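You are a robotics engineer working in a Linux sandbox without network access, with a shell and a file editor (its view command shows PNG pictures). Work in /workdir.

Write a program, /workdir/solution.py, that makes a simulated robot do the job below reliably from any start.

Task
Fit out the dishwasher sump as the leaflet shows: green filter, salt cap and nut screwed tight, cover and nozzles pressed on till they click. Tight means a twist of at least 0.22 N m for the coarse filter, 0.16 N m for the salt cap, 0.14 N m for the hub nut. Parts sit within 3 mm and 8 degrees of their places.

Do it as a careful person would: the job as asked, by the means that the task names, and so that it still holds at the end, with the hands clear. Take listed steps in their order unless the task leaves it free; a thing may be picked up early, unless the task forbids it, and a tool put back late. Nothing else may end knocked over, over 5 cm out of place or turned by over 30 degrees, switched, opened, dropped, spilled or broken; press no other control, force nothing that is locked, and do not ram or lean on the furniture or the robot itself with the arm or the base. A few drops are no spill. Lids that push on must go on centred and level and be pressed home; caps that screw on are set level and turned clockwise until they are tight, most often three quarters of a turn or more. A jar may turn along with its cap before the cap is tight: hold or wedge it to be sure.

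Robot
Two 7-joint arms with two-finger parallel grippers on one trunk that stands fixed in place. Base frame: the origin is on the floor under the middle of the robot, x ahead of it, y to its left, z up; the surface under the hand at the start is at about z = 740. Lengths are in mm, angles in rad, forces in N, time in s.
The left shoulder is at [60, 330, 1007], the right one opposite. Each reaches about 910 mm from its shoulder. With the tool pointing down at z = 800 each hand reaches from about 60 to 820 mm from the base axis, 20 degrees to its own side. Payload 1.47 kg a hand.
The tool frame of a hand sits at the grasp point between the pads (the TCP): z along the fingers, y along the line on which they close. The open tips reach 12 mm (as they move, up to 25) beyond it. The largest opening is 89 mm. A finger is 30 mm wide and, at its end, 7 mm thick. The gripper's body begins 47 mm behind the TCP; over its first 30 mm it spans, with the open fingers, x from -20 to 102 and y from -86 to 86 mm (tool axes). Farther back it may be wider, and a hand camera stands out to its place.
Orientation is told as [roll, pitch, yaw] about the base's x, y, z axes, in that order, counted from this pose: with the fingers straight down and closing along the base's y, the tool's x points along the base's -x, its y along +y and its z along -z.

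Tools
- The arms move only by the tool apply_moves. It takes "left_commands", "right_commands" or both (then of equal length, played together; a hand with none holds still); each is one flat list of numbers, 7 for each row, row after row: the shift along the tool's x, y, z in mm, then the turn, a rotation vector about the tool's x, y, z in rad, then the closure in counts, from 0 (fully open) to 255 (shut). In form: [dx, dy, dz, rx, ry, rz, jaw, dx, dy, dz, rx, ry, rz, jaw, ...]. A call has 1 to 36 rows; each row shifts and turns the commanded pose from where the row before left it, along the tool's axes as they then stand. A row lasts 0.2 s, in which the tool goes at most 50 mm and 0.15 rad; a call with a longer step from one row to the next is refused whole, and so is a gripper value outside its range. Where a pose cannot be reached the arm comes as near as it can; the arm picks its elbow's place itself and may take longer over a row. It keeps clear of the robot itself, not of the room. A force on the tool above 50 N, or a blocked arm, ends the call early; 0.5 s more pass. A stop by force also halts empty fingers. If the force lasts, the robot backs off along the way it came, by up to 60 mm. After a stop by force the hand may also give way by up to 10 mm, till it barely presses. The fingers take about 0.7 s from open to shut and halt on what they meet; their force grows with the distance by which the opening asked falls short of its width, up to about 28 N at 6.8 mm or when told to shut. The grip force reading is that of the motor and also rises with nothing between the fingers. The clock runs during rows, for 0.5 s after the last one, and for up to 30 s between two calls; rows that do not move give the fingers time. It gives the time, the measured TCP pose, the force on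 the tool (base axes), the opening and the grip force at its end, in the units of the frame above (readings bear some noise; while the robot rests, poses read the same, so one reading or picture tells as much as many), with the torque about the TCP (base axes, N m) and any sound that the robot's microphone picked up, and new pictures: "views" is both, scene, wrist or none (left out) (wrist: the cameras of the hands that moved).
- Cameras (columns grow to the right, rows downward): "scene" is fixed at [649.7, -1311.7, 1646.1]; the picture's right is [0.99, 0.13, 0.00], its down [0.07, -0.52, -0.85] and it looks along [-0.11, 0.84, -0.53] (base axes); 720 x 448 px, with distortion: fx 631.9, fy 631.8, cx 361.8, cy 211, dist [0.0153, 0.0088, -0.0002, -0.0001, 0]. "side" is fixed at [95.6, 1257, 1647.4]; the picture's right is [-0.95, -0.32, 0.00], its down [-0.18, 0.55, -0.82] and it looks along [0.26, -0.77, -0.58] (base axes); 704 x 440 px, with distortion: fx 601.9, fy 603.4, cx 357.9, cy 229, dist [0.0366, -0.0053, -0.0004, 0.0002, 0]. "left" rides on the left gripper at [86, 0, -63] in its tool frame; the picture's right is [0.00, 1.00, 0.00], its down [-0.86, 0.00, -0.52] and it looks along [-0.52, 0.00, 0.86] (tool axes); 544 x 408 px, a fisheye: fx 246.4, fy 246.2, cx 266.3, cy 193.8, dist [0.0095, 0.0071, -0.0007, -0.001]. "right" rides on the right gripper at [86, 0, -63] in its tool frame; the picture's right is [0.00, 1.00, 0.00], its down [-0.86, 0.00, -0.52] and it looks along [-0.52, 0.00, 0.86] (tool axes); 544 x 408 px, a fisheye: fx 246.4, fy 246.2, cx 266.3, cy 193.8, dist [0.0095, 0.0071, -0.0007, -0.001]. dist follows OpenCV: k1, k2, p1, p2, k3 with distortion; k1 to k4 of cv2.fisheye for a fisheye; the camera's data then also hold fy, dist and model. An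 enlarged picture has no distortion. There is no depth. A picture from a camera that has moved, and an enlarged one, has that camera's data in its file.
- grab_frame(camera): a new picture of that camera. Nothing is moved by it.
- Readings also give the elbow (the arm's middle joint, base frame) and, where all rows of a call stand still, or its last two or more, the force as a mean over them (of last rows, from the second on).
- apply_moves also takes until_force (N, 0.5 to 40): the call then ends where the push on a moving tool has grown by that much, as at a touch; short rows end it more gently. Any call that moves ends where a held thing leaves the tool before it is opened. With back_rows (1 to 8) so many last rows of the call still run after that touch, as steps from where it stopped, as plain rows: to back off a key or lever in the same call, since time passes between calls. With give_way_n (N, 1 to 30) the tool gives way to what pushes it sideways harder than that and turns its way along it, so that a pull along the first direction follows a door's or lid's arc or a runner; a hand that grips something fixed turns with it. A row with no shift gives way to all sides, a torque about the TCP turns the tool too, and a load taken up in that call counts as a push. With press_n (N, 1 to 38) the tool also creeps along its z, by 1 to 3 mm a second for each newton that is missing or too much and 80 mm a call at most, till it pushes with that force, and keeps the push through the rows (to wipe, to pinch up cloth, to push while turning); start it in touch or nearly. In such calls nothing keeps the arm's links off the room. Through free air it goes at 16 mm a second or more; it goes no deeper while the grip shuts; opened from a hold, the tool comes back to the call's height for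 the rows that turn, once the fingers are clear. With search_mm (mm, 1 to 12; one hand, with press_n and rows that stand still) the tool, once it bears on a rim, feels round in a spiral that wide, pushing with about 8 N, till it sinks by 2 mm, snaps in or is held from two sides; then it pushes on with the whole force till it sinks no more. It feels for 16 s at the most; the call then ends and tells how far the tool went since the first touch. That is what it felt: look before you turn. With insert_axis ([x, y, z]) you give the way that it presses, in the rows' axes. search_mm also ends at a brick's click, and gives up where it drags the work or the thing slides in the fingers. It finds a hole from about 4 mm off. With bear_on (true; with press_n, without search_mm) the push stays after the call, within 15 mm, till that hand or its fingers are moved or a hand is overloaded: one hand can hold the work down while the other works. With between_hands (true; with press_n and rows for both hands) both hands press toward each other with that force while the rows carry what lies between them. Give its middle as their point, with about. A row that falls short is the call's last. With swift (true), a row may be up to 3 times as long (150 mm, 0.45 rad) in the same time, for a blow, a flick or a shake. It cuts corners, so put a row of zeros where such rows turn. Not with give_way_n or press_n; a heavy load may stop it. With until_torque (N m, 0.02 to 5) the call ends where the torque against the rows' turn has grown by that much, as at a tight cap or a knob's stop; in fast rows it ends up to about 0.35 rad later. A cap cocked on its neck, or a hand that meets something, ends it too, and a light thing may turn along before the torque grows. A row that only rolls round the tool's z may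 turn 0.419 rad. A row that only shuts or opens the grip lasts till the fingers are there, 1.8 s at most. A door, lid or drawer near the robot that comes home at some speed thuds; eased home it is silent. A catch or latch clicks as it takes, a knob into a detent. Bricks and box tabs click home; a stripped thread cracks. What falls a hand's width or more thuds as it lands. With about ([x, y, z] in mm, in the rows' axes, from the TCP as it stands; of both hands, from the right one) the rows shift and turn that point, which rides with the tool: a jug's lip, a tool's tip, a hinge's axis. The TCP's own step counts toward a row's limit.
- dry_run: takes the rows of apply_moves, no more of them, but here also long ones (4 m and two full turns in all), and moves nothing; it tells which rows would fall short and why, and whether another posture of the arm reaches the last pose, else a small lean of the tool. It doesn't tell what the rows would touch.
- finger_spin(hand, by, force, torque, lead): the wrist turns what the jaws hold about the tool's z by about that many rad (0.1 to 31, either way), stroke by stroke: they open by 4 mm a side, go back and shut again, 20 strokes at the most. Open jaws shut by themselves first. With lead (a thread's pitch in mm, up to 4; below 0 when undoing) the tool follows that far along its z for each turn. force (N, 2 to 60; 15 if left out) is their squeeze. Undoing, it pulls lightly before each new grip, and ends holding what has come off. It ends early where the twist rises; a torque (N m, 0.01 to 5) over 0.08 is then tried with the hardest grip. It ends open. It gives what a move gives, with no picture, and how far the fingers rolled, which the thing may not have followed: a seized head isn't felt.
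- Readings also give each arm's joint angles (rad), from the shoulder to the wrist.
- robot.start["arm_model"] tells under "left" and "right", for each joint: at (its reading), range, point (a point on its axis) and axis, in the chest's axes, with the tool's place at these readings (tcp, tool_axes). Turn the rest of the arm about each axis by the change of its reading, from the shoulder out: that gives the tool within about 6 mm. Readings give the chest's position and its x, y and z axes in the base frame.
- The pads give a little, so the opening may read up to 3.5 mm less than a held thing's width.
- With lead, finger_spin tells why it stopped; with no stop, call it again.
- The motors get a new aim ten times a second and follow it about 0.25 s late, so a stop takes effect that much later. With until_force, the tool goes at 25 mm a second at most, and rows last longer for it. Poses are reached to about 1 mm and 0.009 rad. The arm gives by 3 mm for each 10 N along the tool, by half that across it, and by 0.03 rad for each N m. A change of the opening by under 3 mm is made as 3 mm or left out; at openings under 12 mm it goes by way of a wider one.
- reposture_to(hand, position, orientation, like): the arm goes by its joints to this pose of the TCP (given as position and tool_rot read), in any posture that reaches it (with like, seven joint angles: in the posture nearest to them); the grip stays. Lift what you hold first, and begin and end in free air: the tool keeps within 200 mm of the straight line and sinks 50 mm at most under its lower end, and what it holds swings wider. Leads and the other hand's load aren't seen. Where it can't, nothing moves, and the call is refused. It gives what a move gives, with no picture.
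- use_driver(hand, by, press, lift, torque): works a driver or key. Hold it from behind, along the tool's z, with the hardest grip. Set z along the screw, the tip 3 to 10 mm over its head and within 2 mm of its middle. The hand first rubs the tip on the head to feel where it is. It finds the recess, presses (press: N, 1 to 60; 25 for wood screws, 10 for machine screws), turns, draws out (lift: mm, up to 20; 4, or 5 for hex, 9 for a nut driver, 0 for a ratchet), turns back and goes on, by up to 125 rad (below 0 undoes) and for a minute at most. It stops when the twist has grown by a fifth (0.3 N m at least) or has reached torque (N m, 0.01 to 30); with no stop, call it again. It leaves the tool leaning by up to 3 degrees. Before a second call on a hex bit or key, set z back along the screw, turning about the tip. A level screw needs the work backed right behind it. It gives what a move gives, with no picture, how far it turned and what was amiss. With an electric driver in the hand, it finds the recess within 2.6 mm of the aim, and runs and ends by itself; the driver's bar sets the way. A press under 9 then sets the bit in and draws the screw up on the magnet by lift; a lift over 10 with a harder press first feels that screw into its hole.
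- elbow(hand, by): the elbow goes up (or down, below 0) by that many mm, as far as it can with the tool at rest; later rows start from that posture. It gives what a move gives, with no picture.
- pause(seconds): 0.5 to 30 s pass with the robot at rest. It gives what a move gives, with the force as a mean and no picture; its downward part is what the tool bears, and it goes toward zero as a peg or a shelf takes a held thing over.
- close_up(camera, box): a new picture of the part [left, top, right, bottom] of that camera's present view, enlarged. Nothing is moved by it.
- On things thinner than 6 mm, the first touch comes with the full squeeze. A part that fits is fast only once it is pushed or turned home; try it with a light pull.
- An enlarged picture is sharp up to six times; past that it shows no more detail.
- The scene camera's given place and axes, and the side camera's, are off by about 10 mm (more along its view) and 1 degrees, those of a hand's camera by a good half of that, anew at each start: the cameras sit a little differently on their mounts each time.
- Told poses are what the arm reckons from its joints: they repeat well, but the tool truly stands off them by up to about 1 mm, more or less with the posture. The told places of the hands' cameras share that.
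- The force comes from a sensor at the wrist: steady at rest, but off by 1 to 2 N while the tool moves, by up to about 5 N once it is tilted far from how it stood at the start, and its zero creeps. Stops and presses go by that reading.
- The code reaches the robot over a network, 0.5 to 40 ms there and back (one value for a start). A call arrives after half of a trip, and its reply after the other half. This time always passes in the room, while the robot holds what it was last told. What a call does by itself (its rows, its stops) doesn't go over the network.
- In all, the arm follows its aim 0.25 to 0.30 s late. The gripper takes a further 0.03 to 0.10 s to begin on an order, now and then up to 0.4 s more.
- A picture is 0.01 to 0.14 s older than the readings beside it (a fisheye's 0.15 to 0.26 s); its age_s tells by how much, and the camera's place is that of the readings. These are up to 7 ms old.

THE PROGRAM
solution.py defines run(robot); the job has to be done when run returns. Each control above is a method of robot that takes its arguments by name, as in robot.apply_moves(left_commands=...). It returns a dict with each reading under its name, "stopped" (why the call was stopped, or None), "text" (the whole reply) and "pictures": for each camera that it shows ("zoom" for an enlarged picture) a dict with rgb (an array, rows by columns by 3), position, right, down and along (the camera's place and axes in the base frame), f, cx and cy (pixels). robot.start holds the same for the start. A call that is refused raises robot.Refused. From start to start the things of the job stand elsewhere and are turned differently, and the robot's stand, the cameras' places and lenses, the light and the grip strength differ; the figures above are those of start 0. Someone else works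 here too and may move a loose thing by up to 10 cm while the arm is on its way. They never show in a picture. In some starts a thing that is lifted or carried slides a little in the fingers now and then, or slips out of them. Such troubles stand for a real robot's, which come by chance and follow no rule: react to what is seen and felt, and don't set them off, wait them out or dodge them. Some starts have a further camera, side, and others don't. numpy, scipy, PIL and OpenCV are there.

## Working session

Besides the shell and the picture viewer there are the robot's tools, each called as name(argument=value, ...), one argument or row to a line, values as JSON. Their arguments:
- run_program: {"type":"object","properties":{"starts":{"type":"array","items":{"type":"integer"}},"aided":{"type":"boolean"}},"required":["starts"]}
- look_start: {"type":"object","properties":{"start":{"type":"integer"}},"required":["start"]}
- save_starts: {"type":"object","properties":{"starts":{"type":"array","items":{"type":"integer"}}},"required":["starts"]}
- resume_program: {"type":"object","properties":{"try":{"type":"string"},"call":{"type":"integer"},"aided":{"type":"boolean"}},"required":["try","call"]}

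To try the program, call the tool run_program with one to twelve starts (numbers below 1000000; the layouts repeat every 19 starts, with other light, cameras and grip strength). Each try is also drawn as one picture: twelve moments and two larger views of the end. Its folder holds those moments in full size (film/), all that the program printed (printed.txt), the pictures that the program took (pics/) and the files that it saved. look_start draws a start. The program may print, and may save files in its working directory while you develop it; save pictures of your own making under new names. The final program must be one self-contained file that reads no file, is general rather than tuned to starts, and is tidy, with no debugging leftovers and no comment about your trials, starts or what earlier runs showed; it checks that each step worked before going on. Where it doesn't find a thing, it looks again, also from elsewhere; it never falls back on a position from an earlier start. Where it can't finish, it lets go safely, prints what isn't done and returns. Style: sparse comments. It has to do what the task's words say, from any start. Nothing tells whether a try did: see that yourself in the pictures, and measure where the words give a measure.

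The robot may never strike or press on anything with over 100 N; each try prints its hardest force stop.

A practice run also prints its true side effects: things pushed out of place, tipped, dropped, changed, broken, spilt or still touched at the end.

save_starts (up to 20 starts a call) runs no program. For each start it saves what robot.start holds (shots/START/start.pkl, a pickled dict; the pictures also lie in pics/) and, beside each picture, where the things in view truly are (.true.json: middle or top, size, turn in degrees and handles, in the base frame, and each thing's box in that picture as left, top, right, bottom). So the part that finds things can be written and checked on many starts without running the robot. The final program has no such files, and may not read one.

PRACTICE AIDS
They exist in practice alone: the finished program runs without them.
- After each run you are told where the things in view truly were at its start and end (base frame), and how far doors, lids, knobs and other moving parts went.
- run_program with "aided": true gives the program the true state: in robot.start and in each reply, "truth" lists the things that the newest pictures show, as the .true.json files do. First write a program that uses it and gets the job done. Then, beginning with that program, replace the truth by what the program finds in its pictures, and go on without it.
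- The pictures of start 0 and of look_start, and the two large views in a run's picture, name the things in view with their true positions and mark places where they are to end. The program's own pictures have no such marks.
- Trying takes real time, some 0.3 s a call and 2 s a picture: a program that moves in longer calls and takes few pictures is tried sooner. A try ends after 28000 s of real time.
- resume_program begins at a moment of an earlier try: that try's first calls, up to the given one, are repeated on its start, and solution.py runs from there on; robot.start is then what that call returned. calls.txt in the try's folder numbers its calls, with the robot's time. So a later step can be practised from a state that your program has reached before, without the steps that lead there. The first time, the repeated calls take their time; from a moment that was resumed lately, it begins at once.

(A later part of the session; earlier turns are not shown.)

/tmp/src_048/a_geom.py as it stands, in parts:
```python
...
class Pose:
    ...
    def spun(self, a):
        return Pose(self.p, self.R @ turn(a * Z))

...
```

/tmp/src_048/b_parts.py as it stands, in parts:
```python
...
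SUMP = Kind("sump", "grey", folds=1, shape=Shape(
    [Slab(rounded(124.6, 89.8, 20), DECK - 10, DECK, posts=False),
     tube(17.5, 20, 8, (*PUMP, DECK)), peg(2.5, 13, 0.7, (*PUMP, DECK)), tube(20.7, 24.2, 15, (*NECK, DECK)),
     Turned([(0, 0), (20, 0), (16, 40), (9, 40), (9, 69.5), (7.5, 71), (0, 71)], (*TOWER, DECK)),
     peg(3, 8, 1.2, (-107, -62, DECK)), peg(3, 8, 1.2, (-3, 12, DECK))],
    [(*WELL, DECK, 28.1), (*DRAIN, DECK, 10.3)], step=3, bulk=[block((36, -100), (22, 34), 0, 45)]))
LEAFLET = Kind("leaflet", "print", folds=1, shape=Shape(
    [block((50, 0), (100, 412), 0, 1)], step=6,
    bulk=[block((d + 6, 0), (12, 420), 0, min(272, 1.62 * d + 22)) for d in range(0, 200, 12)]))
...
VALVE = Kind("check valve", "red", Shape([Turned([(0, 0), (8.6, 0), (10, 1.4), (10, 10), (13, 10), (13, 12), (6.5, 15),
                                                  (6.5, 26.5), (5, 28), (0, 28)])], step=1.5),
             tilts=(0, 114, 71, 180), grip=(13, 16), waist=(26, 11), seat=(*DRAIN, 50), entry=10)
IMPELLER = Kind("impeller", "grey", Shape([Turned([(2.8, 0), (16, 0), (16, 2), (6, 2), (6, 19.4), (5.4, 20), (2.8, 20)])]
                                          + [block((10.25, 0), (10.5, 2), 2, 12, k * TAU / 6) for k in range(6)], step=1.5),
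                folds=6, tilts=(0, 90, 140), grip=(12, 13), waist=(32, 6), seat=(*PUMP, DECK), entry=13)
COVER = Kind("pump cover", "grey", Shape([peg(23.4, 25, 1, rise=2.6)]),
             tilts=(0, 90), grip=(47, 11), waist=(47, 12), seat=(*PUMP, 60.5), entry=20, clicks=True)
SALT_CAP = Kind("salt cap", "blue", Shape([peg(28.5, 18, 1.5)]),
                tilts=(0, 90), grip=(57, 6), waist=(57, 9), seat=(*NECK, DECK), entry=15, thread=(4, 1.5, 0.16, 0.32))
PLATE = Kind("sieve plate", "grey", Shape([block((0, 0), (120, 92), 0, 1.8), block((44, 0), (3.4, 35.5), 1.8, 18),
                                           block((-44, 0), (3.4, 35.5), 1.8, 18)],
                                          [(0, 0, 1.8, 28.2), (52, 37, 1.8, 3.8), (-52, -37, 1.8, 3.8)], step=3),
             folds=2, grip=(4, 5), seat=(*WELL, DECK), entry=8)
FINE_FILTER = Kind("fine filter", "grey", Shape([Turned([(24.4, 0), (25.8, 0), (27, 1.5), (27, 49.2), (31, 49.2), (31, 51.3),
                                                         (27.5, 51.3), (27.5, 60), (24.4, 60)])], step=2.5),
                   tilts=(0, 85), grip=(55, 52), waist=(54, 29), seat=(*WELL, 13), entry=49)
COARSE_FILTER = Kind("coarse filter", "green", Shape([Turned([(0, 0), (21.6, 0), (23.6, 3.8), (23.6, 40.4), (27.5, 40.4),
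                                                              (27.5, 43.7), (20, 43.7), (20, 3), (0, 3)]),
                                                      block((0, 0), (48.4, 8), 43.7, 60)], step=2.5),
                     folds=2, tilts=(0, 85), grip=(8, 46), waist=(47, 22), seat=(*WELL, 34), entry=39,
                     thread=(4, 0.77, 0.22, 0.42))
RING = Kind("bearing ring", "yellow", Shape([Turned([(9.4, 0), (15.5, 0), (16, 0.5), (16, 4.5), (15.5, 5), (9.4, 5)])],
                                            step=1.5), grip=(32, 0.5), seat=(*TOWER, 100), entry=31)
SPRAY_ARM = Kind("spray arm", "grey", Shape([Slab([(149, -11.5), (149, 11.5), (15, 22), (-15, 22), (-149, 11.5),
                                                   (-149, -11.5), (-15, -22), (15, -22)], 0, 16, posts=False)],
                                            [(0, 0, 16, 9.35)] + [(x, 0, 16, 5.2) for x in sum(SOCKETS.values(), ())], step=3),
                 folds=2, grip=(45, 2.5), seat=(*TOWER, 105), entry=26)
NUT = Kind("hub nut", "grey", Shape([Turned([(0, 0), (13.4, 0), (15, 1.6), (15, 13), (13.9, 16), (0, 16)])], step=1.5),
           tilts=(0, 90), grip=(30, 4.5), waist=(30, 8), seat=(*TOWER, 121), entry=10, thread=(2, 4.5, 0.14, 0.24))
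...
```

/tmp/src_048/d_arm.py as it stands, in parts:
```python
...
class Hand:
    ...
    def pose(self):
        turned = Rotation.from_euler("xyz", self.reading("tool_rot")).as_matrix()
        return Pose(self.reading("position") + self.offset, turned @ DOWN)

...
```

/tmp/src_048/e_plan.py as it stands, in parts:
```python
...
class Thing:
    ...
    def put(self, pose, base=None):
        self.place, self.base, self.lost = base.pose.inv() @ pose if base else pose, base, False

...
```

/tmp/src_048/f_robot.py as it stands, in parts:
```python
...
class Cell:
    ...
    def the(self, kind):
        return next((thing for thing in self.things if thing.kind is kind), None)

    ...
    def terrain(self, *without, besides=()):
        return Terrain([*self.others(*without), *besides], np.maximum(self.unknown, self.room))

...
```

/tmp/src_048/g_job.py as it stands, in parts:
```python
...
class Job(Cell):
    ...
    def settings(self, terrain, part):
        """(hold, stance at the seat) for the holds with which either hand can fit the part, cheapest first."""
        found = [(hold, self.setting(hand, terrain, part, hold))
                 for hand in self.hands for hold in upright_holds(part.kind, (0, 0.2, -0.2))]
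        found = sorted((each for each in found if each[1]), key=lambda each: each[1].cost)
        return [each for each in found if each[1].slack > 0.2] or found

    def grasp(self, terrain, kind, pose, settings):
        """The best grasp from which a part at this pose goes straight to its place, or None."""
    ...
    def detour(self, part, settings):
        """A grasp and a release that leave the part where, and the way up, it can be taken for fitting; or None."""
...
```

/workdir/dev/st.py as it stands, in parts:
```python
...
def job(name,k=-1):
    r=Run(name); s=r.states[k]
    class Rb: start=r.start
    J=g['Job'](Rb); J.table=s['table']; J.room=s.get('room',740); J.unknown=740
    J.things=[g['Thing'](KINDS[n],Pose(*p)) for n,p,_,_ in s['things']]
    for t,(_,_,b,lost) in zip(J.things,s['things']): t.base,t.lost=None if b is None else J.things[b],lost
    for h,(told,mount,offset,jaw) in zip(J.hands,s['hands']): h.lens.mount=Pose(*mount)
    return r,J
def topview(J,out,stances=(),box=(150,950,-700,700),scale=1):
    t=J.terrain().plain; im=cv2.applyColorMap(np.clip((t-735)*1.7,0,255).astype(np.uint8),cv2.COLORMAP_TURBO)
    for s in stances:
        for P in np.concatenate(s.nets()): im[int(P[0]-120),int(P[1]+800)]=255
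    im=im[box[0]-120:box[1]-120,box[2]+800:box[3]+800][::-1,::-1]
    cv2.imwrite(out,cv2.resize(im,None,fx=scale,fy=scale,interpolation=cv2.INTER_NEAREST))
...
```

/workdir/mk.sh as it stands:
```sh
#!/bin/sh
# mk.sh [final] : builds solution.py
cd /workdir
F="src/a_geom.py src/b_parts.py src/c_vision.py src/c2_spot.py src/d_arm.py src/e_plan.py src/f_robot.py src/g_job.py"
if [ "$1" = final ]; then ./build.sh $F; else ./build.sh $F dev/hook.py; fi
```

```bash
cd /workdir; cat /tmp/reg1.txt /tmp/reg2.txt | cut -c1-190; cat src/e_plan.py
```

```text
044_start43 skip
044_start44 tone [[0.11, 0.16], [0.19, 0.14]] width 1230 [194 884] off [-0.5 -0.9  0. ] []
044_start45 tone [[0.14, 0.16], [0.09, 0.17]] width 1244 [392 902] off [ 3.9 -5.2  0. ] []
044_start46 tone [[0.19, 0.14], [0.16, 0.15]] width 1222 [250 902] off [-4.5 -2.1  0. ] []
044_start47 tone [[0.19, 0.16], [0.12, 0.11]] width 1216 [292 904] off [-4.5  2.1  0. ] []
044_start48 tone [[0.15, 0.16], [0.1, 0.15]] width 1228 [244 906] off [ 1.9 -3.5  0. ] []
044_start49 tone [[0.11, 0.18], [0.16, 0.15]] width 1226 [294 906] off [3.6 0.9 0. ] []
044_start50 tone [[0.14, 0.18], [0.15, 0.12]] width 1228 [294 900] off [-2.2 -0.7  0. ] []
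046_start51 tone [[0.2, 0.12], [0.12, 0.15]] width 1224 [392 898] off [-3.7  0.2  0. ] []
046_start52 tone [[0.1, 0.21], [0.12, 0.14]] width 1236 [294 908] off [-0.1 -3.7  0. ] []
046_start53 tone [[0.16, 0.19], [0.09, 0.23]] width 1218 [288 906] off [2.  1.4 0. ] []
046_start54 tone [[0.12, 0.11], [0.22, 0.05]] width 1232 [346 906] off [-2.9  3.8  0. ] []
046_start57 tone [[0.04, 0.21], [0.14, 0.11]] width 1226 [288 900] off [3.7 9.6 0. ] []
046_start58 tone [[0.18, 0.14], [0.15, 0.15]] width 1224 [296 896] off [ 2.  -5.3  0. ] []
047_start59 tone [[0.17, 0.12], [0.09, 0.1]] width 1224 [294 904] off [2.  1.7 0. ] []
047_start60 tone [[0.07, 0.21], [0.03, 0.13]] width 1218 [238 904] off [9.2 1.6 0. ] []
047_start61 tone [[0.12, 0.16], [0.16, 0.14]] width 1234 [396 904] off [-1.2  3.9  0. ] []
047_start62 tone [[0.17, 0.15], [0.14, 0.14]] width 1224 [194 896] off [1.4 3.3 0. ] []
047_start63 tone [[0.15, 0.15], [0.16, 0.15]] width 1222 [190 886] off [-0.1 -3.   0. ] []
047_start69 tone [[0.09, 0.17], [0.06, 0.18]] width 1226 [296 902] off [-4.   1.2  0. ] []
047_start74 tone [[0.14, 0.18], [0.11, 0.2]] width 1220 [346 904] off [-9.1 -6.   0. ] []
047_start75 tone [[0.12, 0.18], [0.14, 0.18]] width 1226 [346 908] off [-11.3   4.9   0. ] []
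048_start64 tone [[0.2, 0.16], [0.12, 0.19]] width 1218 [386 900] off [ 8.  -3.4  0. ] []
048_start70 tone [[0.17, 0.08], [0.14, 0.08]] width 1226 [396 900] off [-1.5  3.4  0. ] []
048_start78 tone [[0.16, 0.15], [0.13, 0.16]] width 1234 [298 908] off [-8.1  2.6  0. ] []
048_start79 tone [[0.12, 0.19], [0.12, 0.16]] width 1232 [248 904] off [-2.9 -0.4  0. ] []
048_start80 tone [[0.05, 0.16], [0.05, 0.17]] width 1224 [396 904] off [-2.5 -5.9  0. ] []
048_start81 tone [[0.14, 0.12], [0.12, 0.1]] width 1224 [196 898] off [-3.3  0.3  0. ] []
048_start82 tone [[0.12, 0.21], [0.09, 0.22]] width 1222 [192 886] off [-1.8  7.7  0. ] []
048_start93 tone [[0.18, 0.09], [0.18, 0.1]] width 1226 [344 910] off [3.5 6.7 0. ] []


# ---------------------------------------------------------------- planning

class Thing:
    """A thing in the room. Once it is fitted, it rides on its base."""

    def __init__(self, kind, pose):
        self.kind, self.place, self.base, self.drawn = kind, pose, None, None
        self.lost = self.fast = False

    @property
    def pose(self):
        return self.base.pose @ self.place if self.base else self.place

    def put(self, pose, base=None):
        self.place, self.base, self.lost = base.pose.inv() @ pose if base else pose, base, False

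    @property
    def centre(self):
        return self.pose(self.kind.shape.centre)

    @property
    def tilt(self):
        return angle(self.pose.axis, Z)

    def relief(self):
        corners = self.pose(self.kind.shape.corners)
        if self.drawn is None or np.abs(corners - self.drawn[0]).max() > 0.7:
            low = np.clip(corners.min(0)[:2] - CORNER, 0, EXTENT - 1).astype(int)
            high = np.clip(corners.max(0)[:2] - CORNER + 2, 1, EXTENT).astype(int)
            heights = self.kind.shape.relief(self.pose, *(np.arange(a, b) for a, b in zip(CORNER + low, CORNER + high)))
            self.drawn = corners, np.s_[low[0]:high[0], low[1]:high[1]], heights
        return self.drawn[1:]


class Terrain:
    """The height of things seen from above, on a grid of 1 mm."""

    def __init__(self, things, floor=TABLE):
        self.plain = np.full(EXTENT, floor, np.float32)
        for thing in things:
            cells, heights = thing.relief()
            self.plain[cells] = np.maximum(self.plain[cells], heights)
        self.grown = {0: self.plain}

    def height(self, points, margin=0):
        if margin not in self.grown:
            half = round(0.42 * margin + 0.1)
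            square = cv2.dilate(self.plain, np.ones((2 * half + 1,) * 2, np.uint8))
            self.grown[margin] = cv2.dilate(square, cv2.getStructuringElement(cv2.MORPH_CROSS, (3, 3)), iterations=margin - half)
        cells = np.clip(np.rint(points[..., :2] - CORNER), 0, EXTENT - 1).astype(int)
        return self.grown[margin][cells[..., 0], cells[..., 1]]

    def gap(self, points, margin):
        """How far the points stay above everything within `margin` of them."""
        return (points[..., 2] - self.height(points, margin)).min(-1)


class Stance:
    """A pose of the tool, reached from `lead` away, with the jaws at `width` and opening by `gape`.

    `leeway` is how far the fingertips may seem to dip into what is under them.
    """

    def __init__(self, tool, width, gape=0.0, cost=0.0, lead=0 * Z, leeway=0.3):
        self.tool, self.width, self.gape, self.cost, self.lead, self.leeway = tool, width, gape, cost, lead, leeway
        self.hold, self.part, self.hand, self.joints, self.slack, self.agreement = None, None, None, None, 0.0, 0.0

    def on(self, part, cost=0.0, lead=0 * Z):
        """This hold, given in a part's frame, with the part at that pose."""
        stance = Stance(part @ self.tool, self.width, self.gape, self.cost + cost, lead, self.leeway)
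        stance.hold, stance.part = self, part
        return stance

    def dearer(self, cost):
        stance = copy.copy(self)
        stance.cost += cost
        return stance

    def nets(self):
        both = [gripper_points(round(min(width, OPEN))) for width in {self.width, self.width + self.gape}]
        return [self.tool(np.concatenate(net)) for net in zip(*both)]

    def crowding(self, terrain):
        """0 in free air, more beside things, and infinite where the gripper would touch them."""
        fingers, body = self.nets()
        for lead in (0 * Z, self.lead) if self.lead.any() else (0 * Z,):
            if terrain.gap(fingers + lead, 1) < -self.leeway or terrain.gap(body + lead, 5) < 2:
                return np.inf
        return 1.0 * (terrain.gap(fingers, 5) < -0.3) + 1.0 * (terrain.gap(body, 15) < 8)


def pinch(width, point, R, offset, depth):
    """The tool pose that has the point between the pads, `depth` behind the tips and `offset` off their middle."""
    return Pose(point - R @ [offset, 0, reach(width) - depth], R)


def upright_holds(kind, leans):
    """Ways to take a standing part from above, in its own frame."""
    if kind in NOZZLES:
        return [Stance(pinch(18, 13.5 * Z, tool_down(np.pi, 1.5), -12.5, 5.9), 18, gape, cost) for gape, cost in ((12, 0), (6, 1))]
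    width, tips = kind.grip
    sites = {PLATE: [(44, np.pi / 2, width, 0)],
             SPRAY_ARM: [(0, 0, width, 0), (45, 0, 41, 1.5), (75, 0, 36.7, 3)]}.get(kind, [(0, 0, width, 0)])
    holds = []
    for (x, yaw, width, cost), lean, offset, gape, flip in itertools.product(sites, leans, (0, 7, -7), (14, 7), (1, -1)):
        rise = (PAD + offset * np.sign(lean)) * abs(np.sin(lean))
        if rise < (kind.height - tips - 2) / 2 and (flip > 0 or x):
            tool = pinch(width, np.array([flip * x, 0, tips + rise]), tool_down(yaw, lean), offset, 0)
            holds.append(Stance(tool, width, gape, cost + 8 * abs(lean) + abs(offset) / 7 + 1.2 * (gape < 14)))
    return sorted(holds, key=lambda hold: hold.cost)


def lying_holds(kind, tilt):
    """Ways to take a part that leans toward its x by `tilt`: across its waist, or a nozzle by its ends."""
    width, height = kind.waist
    holds = []
    for side, lean, offset, depth, gape in itertools.product((0, np.pi), np.arange(-6, 7) * 0.175, (0, 6, -6, 11, -11),
                                                             (7.5, 5.5, 4), (12, 6)):
        cost = 2 * abs(lean) + abs(offset) / 8 + (7.5 - depth) / 2 + (gape < 12)
        R = turn(-tilt * Y) @ tool_down(side, lean)
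        holds.append(Stance(pinch(width, height * Z, R, offset, depth), width, gape, cost))
        if kind in NOZZLES and abs(tilt - np.pi / 2) < 0.15:
            R = turn(-np.pi / 2 * Y) @ tool_down(side + np.pi / 2, lean)
            holds.append(Stance(pinch(22, 11 * Z, R, offset, depth), 22, gape, cost + 1))
    return holds


def landing(kind, hold):
    """How to let go of a held part over a flat floor, so that it rests in its usual way or else in another.

    Gives (cost, its pose over the origin), or None.
    """
    points, found = np.concatenate([net[::3] for net in hold.nets()]), []
    for (rank, tilt), sign, slant in itertools.product(enumerate(kind.tilts[:3]), (1, -1), (0, 0.15, -0.15, 0.3, -0.3, 0.42, -0.42)):
        pose = resting(kind.shape, sign * tilt + slant, 0, 0, 0, 0)
        drop = max(0.0, 1 - pose(points)[:, 2].min())
        if drop < 6 and (pose @ hold.tool).axis[2] < -0.4:
            found.append((10 * rank + 8 * abs(slant) + 0.4 * drop, pose + drop * Z))
    return min(found, key=lambda each: each[0], default=None)


def lies(pose):
    return abs(pose.axis[2]) < 0.76


def turns_of(kind, pose, count=24):
    """The poses that a grip can't tell from this one. A lying part's x points down."""
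    if lies(pose):
        return [Pose(pose.p, turn(bearing(pose.axis) * Z) @ turn(angle(pose.axis, Z) * Y))]
    return [pose.spun(a) for a in np.linspace(0, TAU, 2 if kind.folds == 2 else count, endpoint=False)]


def vantages(hand, point, distance):
    """Ways for the hand's camera to see the point: (tool pose, line of sight, lean, mm farther off than asked)."""
    outward = bearing(point - hand.shoulder)
    leans = [0 * Z, -0.6 * heading(outward + np.pi / 2)] + [0.33 * heading(outward + k * np.pi / 2) for k in range(4)]
    for lean, yaw, farther in itertools.product(leans, outward + np.arange(12) * TAU / 12, (0, 60, 140)):
        R = turn(lean) @ tool_down(yaw)
        ray = R @ turn(-0.1 * Y) @ hand.lens.mount.axis
        yield Pose(point - (distance + farther) * ray - R @ hand.lens.mount.p, R), ray, norm(lean), farther


def unlike(ray, other):
    """The cost of a line of sight that is too near another one."""
    return 12 * max(0, 0.7 - angle(ray, other))
```

```bash
cd /workdir; cat > /tmp/a6.py <<'E'
from st import *
import time
r,J=job('048_start64',-1)
nut,arm,sump=J.the(NUT),J.the(SPRAY_ARM),J.the(SUMP)
print(nut.pose.p,nut.lost,arm.base, sump.pose.p, J.the(LEAFLET).pose.p,np.degrees(J.the(LEAFLET).pose.yaw))
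nut.put(Pose([744,118,740]))
topview(J,'/tmp/t.png',box=(350,950,-300,400))
now=arm.place
for by in np.arange(-1.5,1.6,0.3):
    arm.place=now.spun(by); t=time.time()
    st=J.settings(J.terrain(nut),nut); gr=J.grasp(J.terrain(nut),NUT,nut.pose,st); d=J.detour(nut,st)
    print('%.1f'%by,bool(gr),d and (d[0].hand.side,round(d[0].cost,1),d[0].tool.axis),'%.1f s'%(time.time()-t))
for kinds in ((SPRAY_ARM,),(SPRAY_ARM,RING,COARSE_FILTER,FINE_FILTER,PLATE,SALT_CAP,COVER,IMPELLER,VALVE)):
    J.things=[t for t in J.things if t.kind not in kinds]
    st=J.settings(J.terrain(nut),nut); gr=J.grasp(J.terrain(nut),NUT,nut.pose,st); d=J.detour(nut,st)
    print(len(kinds),bool(gr),d and (d[0].hand.side,round(d[0].cost,1),d[0].tool.axis,d[0].tool.R[:,0]))
E
./py /tmp/a6.py
```

```text
[744.  118.2 741.8] False <Thing object at 0x7fcb938b0ec0> [594.5  49.3 740.4] [782.    7.5 740. ] 0.5729577823242187
-1.5 False None 2.4 s
-1.2 False None 2.2 s
-0.9 False None 2.3 s
-0.6 False None 2.4 s
-0.3 False None 2.4 s
0.0 False None 2.4 s
0.3 False None 2.4 s
0.6 False None 2.4 s
0.9 False None 2.4 s
1.2 False None 2.4 s
1.5 False None 2.3 s
1 False None
9 True ('left', np.float64(3.1), array([ 0.,  0., -1.]), array([-1.,  0.,  0.]))
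```

```bash
cd /workdir; cat src/a_geom.py
```

```text
import collections
import contextlib
import copy
import functools
import itertools

import cv2
import numpy as np
from scipy import ndimage
from scipy.spatial.transform import Rotation

X, Y, Z = np.eye(3)
DOWN = np.diag([-1.0, 1.0, -1.0])
TAU = 2 * np.pi


# ---------------------------------------------------------------- geometry

def unit(v):
    v = np.asarray(v, float)
    return v / (np.linalg.norm(v, axis=-1, keepdims=True) + 1e-12)


def norm(v):
    return float(np.linalg.norm(v))


def turn(v):
    return cv2.Rodrigues(np.asarray(v, float))[0]


def turn_of(R):
    return Rotation.from_matrix(R).as_rotvec()


def angle(a, b):
    return float(np.arccos(np.clip(unit(a) @ unit(b), -1, 1)))


def swing(a, b):
    """The shortest rotation that takes direction a to direction b."""
    axis = np.cross(a, b)
    if norm(axis) < 1e-9:
        axis = np.cross(a, X if abs(a[0]) < 0.9 else Y)
    return turn(unit(axis) * angle(a, b))


def heading(a):
    return np.array([np.cos(a), np.sin(a), 0.0])


def bearing(v):
    return float(np.arctan2(v[1], v[0]))


def wrap(a, period=TAU):
    return (a + period / 2) % period - period / 2


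class Pose:
    def __init__(self, p=(0, 0, 0), R=None):
        self.p = np.array(p, float)
        self.R = np.eye(3) if R is None else np.array(R, float)

    def __matmul__(self, other):
        return Pose(self(other.p), self.R @ other.R)

    def __call__(self, points):
        return np.asarray(points, float) @ self.R.T + self.p

    def __add__(self, shift):
        return Pose(self.p + shift, self.R)

    def local(self, points):
        return (np.asarray(points, float) - self.p) @ self.R

    def inv(self):
        return Pose(-self.R.T @ self.p, self.R.T)

    def turned(self, R, about):
        return Pose(about + R @ (self.p - about), R @ self.R)

    def spun(self, a):
        return Pose(self.p, self.R @ turn(a * Z))

    @property
    def axis(self):
        return self.R[:, 2]

    @property
    def yaw(self):
        return bearing(self.R[:, 0])


def segment(a, b, step):
    a, b = np.asarray(a, float), np.asarray(b, float)
    n = max(1, int(norm(b - a) / step + 0.37))
    return a + np.outer((np.arange(n) + 0.5) / n, b - a), np.tile(unit(b - a), (n, 1))


def circle(at, r, step):
    a = np.linspace(0, TAU, max(12, int(TAU * r / step)), endpoint=False)
    ring = np.c_[np.cos(a), np.sin(a), 0 * a]
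    return np.asarray(at, float) + r * ring, np.cross(Z, ring)


class Turned:
    """A solid of revolution, from its (radius, height) outline."""

    def __init__(self, outline, at=(0, 0, 0)):
        self.outline, self.at = np.array(outline, float), np.array(at, float)
        r, low, high = self.outline[:, 0].max(), self.outline[:, 1].min(), self.outline[:, 1].max()
        self.bounds = self.at + [[-r, -r, low], [r, r, high]]

    def first_hit(self, starts, rays):
        (r, z), (dr, dz) = self.outline.T, (np.roll(self.outline, -1, 0) - self.outline).T
        ox, oy, oz = (starts - self.at).T[..., None]
        ux, uy, uz = rays.T[..., None]
        m, n = dz * r + dr * (oz - z), dr * uz
        a = dz ** 2 * (ux ** 2 + uy ** 2) - n ** 2 + 1e-12
        b = dz ** 2 * (ox * ux + oy * uy) - m * n
        root = np.sqrt(np.maximum(b * b - a * (dz ** 2 * (ox ** 2 + oy ** 2) - m ** 2), 0))
        t = np.stack([(-b - root) / a, (-b + root) / a])
        across, up = np.hypot(ox + t * ux, oy + t * uy) - r, oz + t * uz - z
        share = (across * dr + up * dz) / (dr ** 2 + dz ** 2)
        real = (t > 0) & (share >= 0) & (share <= 1) & (np.abs(across * dz - up * dr) < 0.01)
        return np.where(real, t, np.inf).min((0, 2))

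    def creases(self, step):
        return [circle(self.at + z * Z, r, step) for r, z in self.outline if r > 0]

    def limbs(self, eye, step):
        e = eye - self.at
        found = []
        for (r1, z1), (r2, z2) in zip(self.outline, self.outline[1:]):
            if z2 - z1 < 1.5 or min(r1, r2) == 0:
                continue
            c = (r1 + (r2 - r1) / (z2 - z1) * (e[2] - z1)) / (np.hypot(e[0], e[1]) + 1e-9)
            for side in (-1, 1) if abs(c) < 0.97 else ():
                u = heading(bearing(e) + side * np.arccos(c))
                found.append(segment(self.at + r1 * u + z1 * Z, self.at + r2 * u + z2 * Z, step / 2))
        return found


class Slab:
    """A convex, anticlockwise polygon extruded along z; `posts` if its upright edges are sharp."""

    def __init__(self, outline, bottom, top, posts=True):
        self.outline, self.bottom, self.top, self.posts = np.array(outline, float), bottom, top, posts
        self.bounds = np.array([[*self.outline.min(0), bottom], [*self.outline.max(0), top]])
        corners = np.c_[self.outline, np.zeros(len(self.outline))]
        sides = unit(np.cross(np.roll(corners, -1, 0) - corners, Z))
        self.normals = np.r_[sides, [Z, -Z]]
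        self.offsets = np.r_[(sides * corners).sum(1), top, -bottom]

    def first_hit(self, starts, rays):
        slope = rays @ self.normals.T + 1e-12
        t = (self.offsets - starts @ self.normals.T) / slope
        enter, leave = np.where(slope < 0, t, 0).max(1), np.where(slope > 0, t, np.inf).min(1)
        return np.where(leave > enter, enter, np.inf)

    def creases(self, step):
        found = []
        for a, b in zip(self.outline, np.roll(self.outline, -1, 0)):
            found += [segment([*a, z], [*b, z], step) for z in (self.bottom, self.top)]
            if self.posts and self.top - self.bottom > 3:
                found.append(segment([*a, self.bottom], [*a, self.top], step))
        return found

    def limbs(self, eye, step):
        return []


def block(centre, size, bottom, top, yaw=0.0):
    corners = np.array([[-1, -1], [1, -1], [1, 1], [-1, 1]]) * np.array(size) / 2 + centre
    return Slab(corners @ turn(yaw * Z)[:2, :2].T, bottom, top)


class Shape:
    """A union of solids, with the edges that a camera sees of it.

    `rims` are (x, y, z, r) of holes, and `bulk` are rough solids that only take up room.
    """

    def __init__(self, solids, rims=(), step=2.0, bulk=()):
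        self.solids, self.rims, self.bulk, self.step = solids, rims, list(bulk), step
        lines = [line for solid in solids for line in solid.creases(step)]
        lines += [circle(rim[:3], rim[3], step / 2) for rim in rims]
        self.points, self.tangents = (np.concatenate(part) for part in zip(*lines))
        self.centre = (self.points.min(0) + self.points.max(0)) / 2
        self.radius = float(np.linalg.norm(self.points - self.centre, axis=1).max())
        extent = np.concatenate([self.points] + [solid.bounds for solid in solids + self.bulk])
        self.corners = np.array(list(itertools.product(*zip(extent.min(0), extent.max(0)))))

    def first_hit(self, starts, rays):
        nearest = np.full(len(rays), np.inf)
        starts = np.broadcast_to(starts, rays.shape)
        for solid in self.solids + self.bulk:
            off = solid.bounds.mean(0) - starts
            miss = (off ** 2).sum(1) - np.maximum((off * rays).sum(1), 0) ** 2
            near = miss < ((solid.bounds[1] - solid.bounds[0]) ** 2).sum() / 4
            if near.any():
                nearest[near] = np.minimum(nearest[near], solid.first_hit(starts[near], rays[near]))
        return nearest

    def hides(self, points, eye):
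        reach = np.linalg.norm(points - eye, axis=1)
        return self.first_hit(eye, (points - eye) / reach[:, None]) < reach - 0.4

    def relief(self, pose, xs, ys):
        """The height of its top over a grid; -inf beside it."""
        sky = pose.p[2] + 1000
        starts = np.stack(np.meshgrid(xs, ys, [sky], indexing="ij"), -1).reshape(-1, 3)
        depths = [self.first_hit(pose.local(some), np.tile(-pose.R[2], (len(some), 1)))
                  for some in np.array_split(starts, len(starts) // 8000 + 1)]
        return sky - np.concatenate(depths).reshape(len(xs), -1)

    def edges(self, eye):
        lines = [(self.points, self.tangents)]
        lines += [line for solid in self.solids for line in solid.limbs(eye, self.step)]
        points, tangents = (np.concatenate(part) for part in zip(*lines))
        seen = ~self.hides(points, eye) & (np.abs((unit(points - eye) * tangents).sum(1)) < 0.95)
        return points[seen], tangents[seen]
```

```bash
cd /workdir; cat src/d_arm.py
```

```text
# ---------------------------------------------------------------- arms, grippers and their cameras

OPEN, PAD, STANDOFF = 88.7, 15.0, 30.0
MAST = np.array([-100.0, 0.0, 0.0])


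class Setback(Exception):
    """A step that went wrong and may be tried again."""


class Refusal(Setback):
    """A move for which there was no way."""


def reach(width):
    """How far the fingertips stand beyond the TCP."""
    return float(np.interp(width, [0, 8, 19, 33, 47, 61, 75, OPEN], [24, 24.6, 25, 24.6, 23.1, 20.4, 17.1, 12]))


def gripper_boxes(width):
    """(low corner, high corner) of the boxes that make up a gripper, fingers first, in the tool frame."""
    tip, inner = reach(width), width / 2
    knuckle = float(np.interp(width, [0, 18, 47, OPEN], [54, 62, 75, 88]))
    side = [((-PAD, inner, tip - 12), (PAD, inner + 7, tip)),
            ((-PAD, inner, tip - 46), (PAD, inner + 13, tip - 12)),
            ((-PAD, inner + 3, tip - 62), (PAD, inner + 30, tip - 42)),
            ((-9, inner + 3, tip - 100), (9, knuckle, tip - 52))]
    fingers = [box for (x0, y0, z0), (x1, y1, z1) in side
               for box in (((x0, y0, z0), (x1, y1, z1)), ((x0, -y1, z0), (x1, -y0, z1)))]
    return np.array(fingers + [((-22, -53, -75), (29, 53, -44)), ((-38, -53, -160), (38, 53, -75)),
                               ((-59, -30, -120), (-30, 30, -78)), ((70, -18, -100), (112, 18, -45)),
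                               ((30, -12, -132), (90, 12, -90))], float)


@functools.lru_cache(None)
def gripper_points(width):
    """Points over the faces of a gripper: a fine net on its fingers, and a coarse one on the rest."""
    def net(boxes, step):
        points = []
        for low, high in boxes:
            grid = np.stack(np.meshgrid(*(np.linspace(a, b, int((b - a) / step) + 2) for a, b in zip(low, high))), -1)
            points.append(grid[((grid == low) | (grid == high)).any(-1)])
        return np.concatenate(points)

    boxes = gripper_boxes(width)
    return net(boxes[:4], 3), net(boxes[4:], 10)


def tool_down(yaw, lean=0.0):
    return turn(yaw * Z) @ turn(lean * Y) @ DOWN


def finger_shape(width, margin=1.5):
    return Shape([block((low + high)[:2] / 2, (high - low)[:2] + 2 * margin, low[2], high[2] + margin)
                  for low, high in gripper_boxes(width)[:10]], step=50)


class Chain:
    """An arm's kinematics, for many postures at a time."""

    def __init__(self, model, chest):
        self.at, (self.low, self.high) = np.array(model["at"]), np.array(model["range"]).T
        self.axes, self.points = unit(np.array(model["axis"]) @ chest.R.T), chest(model["point"])
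        self.tool = chest @ Pose(model["tcp"], Rotation.from_matrix(np.array(model["tool_axes"]).T).as_matrix())
        self.sense = np.sign(self.axes[0, 2])
        self.crosses = [np.cross(np.eye(3), axis) for axis in self.axes]

    def forward(self, q):
        R, t = np.tile(np.eye(3), (len(q), 1, 1)), np.zeros((len(q), 3))
        points, axes = np.zeros((2, len(q), 7, 3))
        turns = (q - self.at)[:, :, None, None]
        for i, K in enumerate(self.crosses):
            points[:, i], axes[:, i] = R @ self.points[i] + t, R @ self.axes[i]
            R = R @ (np.eye(3) + np.sin(turns[:, i]) * K + (1 - np.cos(turns[:, i])) * (K @ K))
            t = points[:, i] - R @ self.points[i]
        return R @ self.tool.p + t, R @ self.tool.R, points, axes

    def solve(self, places, turns, q, swivel=0.05):
        """Postures near q for these tool poses; NaN where there is none."""
        q, live = np.array(q, float), np.flatnonzero(~np.isnan(q).any(1))
        ease = np.array([1, 1, swivel, 1, 1, 1, 1])
        for _ in range(24):
            if not len(live):
                break
            p, R, points, axes = self.forward(q[live])
            error = np.c_[(places[live] - p) / 300, Rotation.from_matrix(turns[live] @ R.transpose(0, 2, 1)).as_rotvec()]
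            J = np.concatenate([np.cross(axes, p[:, None] - points) / 300, axes], 2) * ease[:, None]
            step = (J @ np.linalg.solve(J.transpose(0, 2, 1) @ J + 1e-4 * np.eye(6), error[..., None]))[..., 0] * ease
            q[live] += step / np.maximum(1, np.abs(step).max(1, keepdims=True) / 0.5)
            live = live[np.abs(error).max(1) > 2e-3]
        q[live] = np.nan
        return q

    def near(self, poses, q):
        places, turns = np.array([pose.p for pose in poses]), np.array([pose.R for pose in poses])
        return self.solve(places, turns, np.broadcast_to(q, (len(poses), 7)))

    def stops(self, start, goal, depth=3):
        """Postures by way of which the joints go to the goal while the tool keeps near a straight line."""
        places, turns = self.forward(np.linspace(start, goal, 9))[:2]
        straight = np.linspace(places[0], places[-1], 9)
        if depth and (np.linalg.norm(places - straight, axis=1).max() > 70 or (straight - places)[:, 2].max() > 20):
            middle = self.near([Pose(straight[4], turns[4])], (start + goal) / 2)
            if self.slack(middle)[0] > 0.05:
                return self.stops(start, middle[0], depth - 1) + self.stops(middle[0], goal, depth - 1)
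        return [goal]

    def limbs(self, q):
        """Points along the middle of the arm, from the elbow to the gripper."""
        places, turns, points, _ = self.forward(q)
        wrist = np.stack([places - behind * turns[:, :, 2] for behind in (240, 195)], 1)
        return np.concatenate([np.linspace(points[:, 3], points[:, 5], 6, axis=1), wrist], 1)

    def carry(self, q, points):
        """Where these points of the tool frame are in each posture."""
        places, turns = self.forward(q)[:2]
        return points @ turns.transpose(0, 2, 1) + places[:, None]

    def slack(self, q):
        """The least room to a joint limit, a stretched elbow or a straight wrist, in rad."""
        room = np.minimum(q - self.low, self.high - q).min(1)
        return np.nan_to_num(np.min([room, q[:, 3] - 0.62, q[:, 5]], 0), nan=-1)

    def postures(self, poses, margin=0.12):
        """A roomy posture for each tool pose, with the elbow up if that will do; NaN where there is none."""
        places, turns = np.array([pose.p for pose in poses]), np.array([pose.R for pose in poses])
        wrists = places - 230 * turns[:, :, 2] - self.points[0]
        found, best = np.full((len(poses), 7), np.nan), np.full(len(poses), margin)
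        for swivel, roll in itertools.product((0.0, 0.5, -0.5, 1.0, -1.0), (0.0, 1.7, -1.7)):
            todo = np.flatnonzero((best < 0.3) & (np.linalg.norm(wrists, axis=1) < 730))
            if not len(todo):
                break
            q = np.tile([0, 0.6, swivel, 1.9, roll, 1.2, 0], (len(todo), 1))
            q[:, 0] = self.sense * np.arctan2(wrists[todo, 1], wrists[todo, 0]) - swivel
            M = self.forward(q)[1].transpose(0, 2, 1) @ turns[todo]
            q[:, 6] = self.sense * np.arctan2(M[:, 1, 0] - M[:, 0, 1], M[:, 0, 0] + M[:, 1, 1])
            q = wrap(self.solve(places[todo], turns[todo], q))
            slack = self.slack(q)
            better = slack > best[todo] + 0.1 * abs(swivel)
            found[todo[better]], best[todo[better]] = q[better], slack[better]
        return found


class Lens:
    """Where a hand's camera is told to sit, where it was found to sit, and how the table looks to it."""

    def __init__(self, picture, tool):
        self.told = Pose((86.0, 0.0, -63.4), tool.R.T @ axes_of(picture))
        self.mount, self.table = self.told, None
        self.f, self.centre = picture["f"], np.array([picture["cx"], picture["cy"]])
        self.size = np.array(picture["rgb"].shape[1::-1])

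    def box(self, points):
        """The part of the fisheye picture that holds these points of the tool frame."""
        q = self.mount.local(points)
        pixels = self.centre + self.f * unit(q[:, :2]) * np.arctan2(np.hypot(q[:, 0], q[:, 1]), q[:, 2])[:, None]
        middle = (pixels.min(0) + pixels.max(0)) / 2
        half = np.clip(np.ptp(pixels, axis=0).max() / 2, 42, 140)
        middle = np.clip(middle, half, self.size - 1 - half)
        return [int(v) for v in (*(middle - half), *(middle + half))]


def axes_of(picture):
    return Rotation.from_matrix(np.c_[picture["right"], picture["down"], picture["along"]]).as_matrix()


class Hand:
    def __init__(self, robot, side, readings):
        self.robot, self.side, self.readings = robot, side, readings
        chest = Pose(readings["chest position"], np.array(readings["chest axes"]).T)
        self.chain = Chain(robot.start["arm_model"][side], chest)
        self.shoulder = self.chain.points[0]
        self.outward = np.sign(self.shoulder[1])
        self.home = Pose((250, 520 * self.outward, 1060), tool_down(1.2 * self.outward))
        self.midway = Pose((450, 280 * self.outward, 1060), tool_down(0))
        self.offset = np.zeros(3)
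        self.lens = Lens(robot.start["pictures"][side], self.pose)
        self.aim, self.jaw = self.pose, 0
        self.load, self.hold, self.clicks, self.bare, self.shunned = None, None, 0, np.zeros(3), []

    def reading(self, name):
        return np.array(self.readings[f"{self.side}_{name}"], float)

    @property
    def pose(self):
        turned = Rotation.from_euler("xyz", self.reading("tool_rot")).as_matrix()
        return Pose(self.reading("position") + self.offset, turned @ DOWN)

    @property
    def width(self):
        return float(self.reading("gripper_width"))

    @property
    def joints(self):
        return self.reading("joint angles")

    @property
    def felt(self):
        return self.reading("ft_force") - self.bare

    @property
    def twist(self):
        return self.reading("torque")[2]

    @property
    def carried(self):
        return self.pose @ self.hold.tool.inv()

    def postures(self, poses):
        """Postures for these tool poses, near the present one where that leaves room."""
        near = self.chain.near(poses, self.joints)
        poor = np.flatnonzero((self.chain.slack(near) < 0.35) | (np.nan_to_num(np.abs(near - self.joints)).max(1) > 1.0))
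        if len(poor):
            near[poor] = self.chain.postures([poses[k] for k in poor])
        return near

    def raised(self, pose, level):
        """The pose lifted to this level, and drawn in as far as the arm's length asks."""
        if level <= pose.p[2]:
            return pose
        pose = pose + (level - pose.p[2]) * Z
        wrist = pose.p - 230 * pose.axis - self.shoulder
        excess = norm(wrist[:2]) - np.sqrt(max(700 ** 2 - wrist[2] ** 2, 0))
        return pose + -max(excess, 0) * unit(wrist * [1, 1, 0])

    def call(self, control, aim, **arguments):
        try:
            reply = getattr(self.robot, control)(**arguments)
        except self.robot.Refused as refusal:
            raise Refusal(f"the robot refused a move ({refusal})")
        self.readings.update(reply)
        self.clicks += sum("heard" in text and ("snap" in text or "click" in text) for text in reply["text"].splitlines())
        now = self.pose
        kept = not reply["stopped"] and norm(aim.p - now.p) < 2.5 and norm(turn_of(aim.R @ now.R.T)) < 0.03
        self.aim = aim if kept else now
        if self.load and abs(self.width - self.hold.width) > 2.5:
            self.load.lost, self.hold.width = self.width < 1.5, self.width
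            raise Setback(f"the {self.load.kind.name} slipped {'from' if self.load.lost else 'in'} the fingers")
        return reply["stopped"]

    def play(self, path, **options):
        """Runs the tool through these poses, one row each, and tells why it stopped early, if it did."""
        for first in range(0, len(path), 36):
            poses, rows = path[first:first + 36], []
            for before, after in zip([self.aim] + poses, poses):
                rows += [*before.local(after.p), *turn_of(before.R.T @ after.R), self.jaw]
            options[f"{self.side}_commands"] = [float(v) for v in rows]
            stopped = self.call("apply_moves", poses[-1], **options)
            if stopped or self.aim is not poses[-1]:
                return stopped

    def move(self, goal, pace=45.0, **options):
        return self.play(line(self.aim, goal, pace), **options)

    def go(self, *poses, pace=45.0):
        """Moves through free air, and makes sure that it got there."""
        path = [step for start, goal in zip((self.aim,) + poses, poses) for step in line(start, goal, pace)]
        if self.play(path):
            raise Setback(f"the {self.side} hand was stopped on its way")
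        if norm(self.pose.p - poses[-1].p) > 2.5:
            self.move(poses[-1], pace)
        if norm(self.pose.p - poses[-1].p) > 8:
            raise Setback(f"the {self.side} hand fell short of its goal")

    def tare(self):
        self.bare = self.reading("ft_force")

    def bear(self, force, shift=0 * Z, give=0.12):
        """One short step toward pushing straight down with this force, giving way sideways by `give` mm for each N."""
        side = self.felt * [1, 1, 0]
        aim = self.aim + (shift + give * side * (norm(side) > 1) - np.clip(0.35 * (force - self.felt[2]), -6, 2.5) * Z)
        if not self.play([aim]):
            self.aim = aim

    def sink(self, seat, force, beyond=3.0):
        """Goes down toward the height `seat` till something clicks, or till this force takes it no further."""
        clicks, stalls = self.clicks, 0
        for _ in range(70):
            before = self.pose.p[2]
            if self.clicks > clicks or before < seat - beyond or stalls >= (1 if before < seat + 1.5 and force < 10 else 4):
                break
            self.bear(force + 2)
            stalls = stalls + 1 if self.felt[2] > force and before - self.pose.p[2] < 0.4 else 0

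    def ease_off(self):
        for _ in range(8):
            if self.felt[2] > 1.5 or norm(self.felt[:2]) > 2.5:
                self.bear(-1)

    def set_jaws(self, width):
        jaw = int(np.clip(round((OPEN - width) / 0.349), 0, 255))
        if jaw != self.jaw:
            self.jaw = jaw
            self.play([self.aim])

    def rest(self, seconds=0.6):
        self.call("pause", self.aim, seconds=seconds)

    def glide(self, goal, joints):
        stops = self.chain.stops(self.joints, joints)
        poses = [Pose(p, R) for p, R in zip(*self.chain.forward(np.array(stops))[:2])][:-1] + [goal]
        for pose, like in zip(poses, stops):
            orientation = Rotation.from_matrix(pose.R @ DOWN.T).as_euler("xyz")
            if self.call("reposture_to", pose, hand=self.side, position=(pose.p - self.offset).tolist(),
                         orientation=orientation.tolist(), like=like.tolist()):
                raise Setback(f"the {self.side} arm was stopped on its way")

    def look(self, centre, radius, blinds=()):
        """An enlarged picture of a ball in the room."""
        ball = centre + circle(0 * Z, radius, radius)[0] @ swing(Z, centre - self.pose(self.lens.mount.p)).T
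        picture = self.robot.close_up(camera=self.side, box=self.lens.box(self.pose.local(ball)))["pictures"]["zoom"]
        tool = Pose(self.pose.p, axes_of(picture) @ self.lens.told.R.T)
        return View(picture, tool, self.lens, [(finger_shape(self.width), tool), *blinds])


def line(start, goal, pace):
    twist = turn_of(start.R.T @ goal.R)
    n = max(1, int(np.ceil(max(norm(goal.p - start.p) / pace, norm(twist) / 0.14))))
    return [Pose(start.p + (goal.p - start.p) * k / n, start.R @ turn(twist * k / n)) for k in range(1, n)] + [goal]
```

```bash
cd /workdir; ./mk.sh final; wc -l solution.py; grep -n "open(\|pickle\|json\|DEV" solution.py | head; python3 -c "import ast;ast.parse(open('solution.py').read())"; python3 -m pyflakes solution.py 2>&1 | head; mkdir -p keep; cp solution.py keep/final_049.py
```

```text
1903 solution.py
1903 solution.py
python3.13: No module named pyflakes
```

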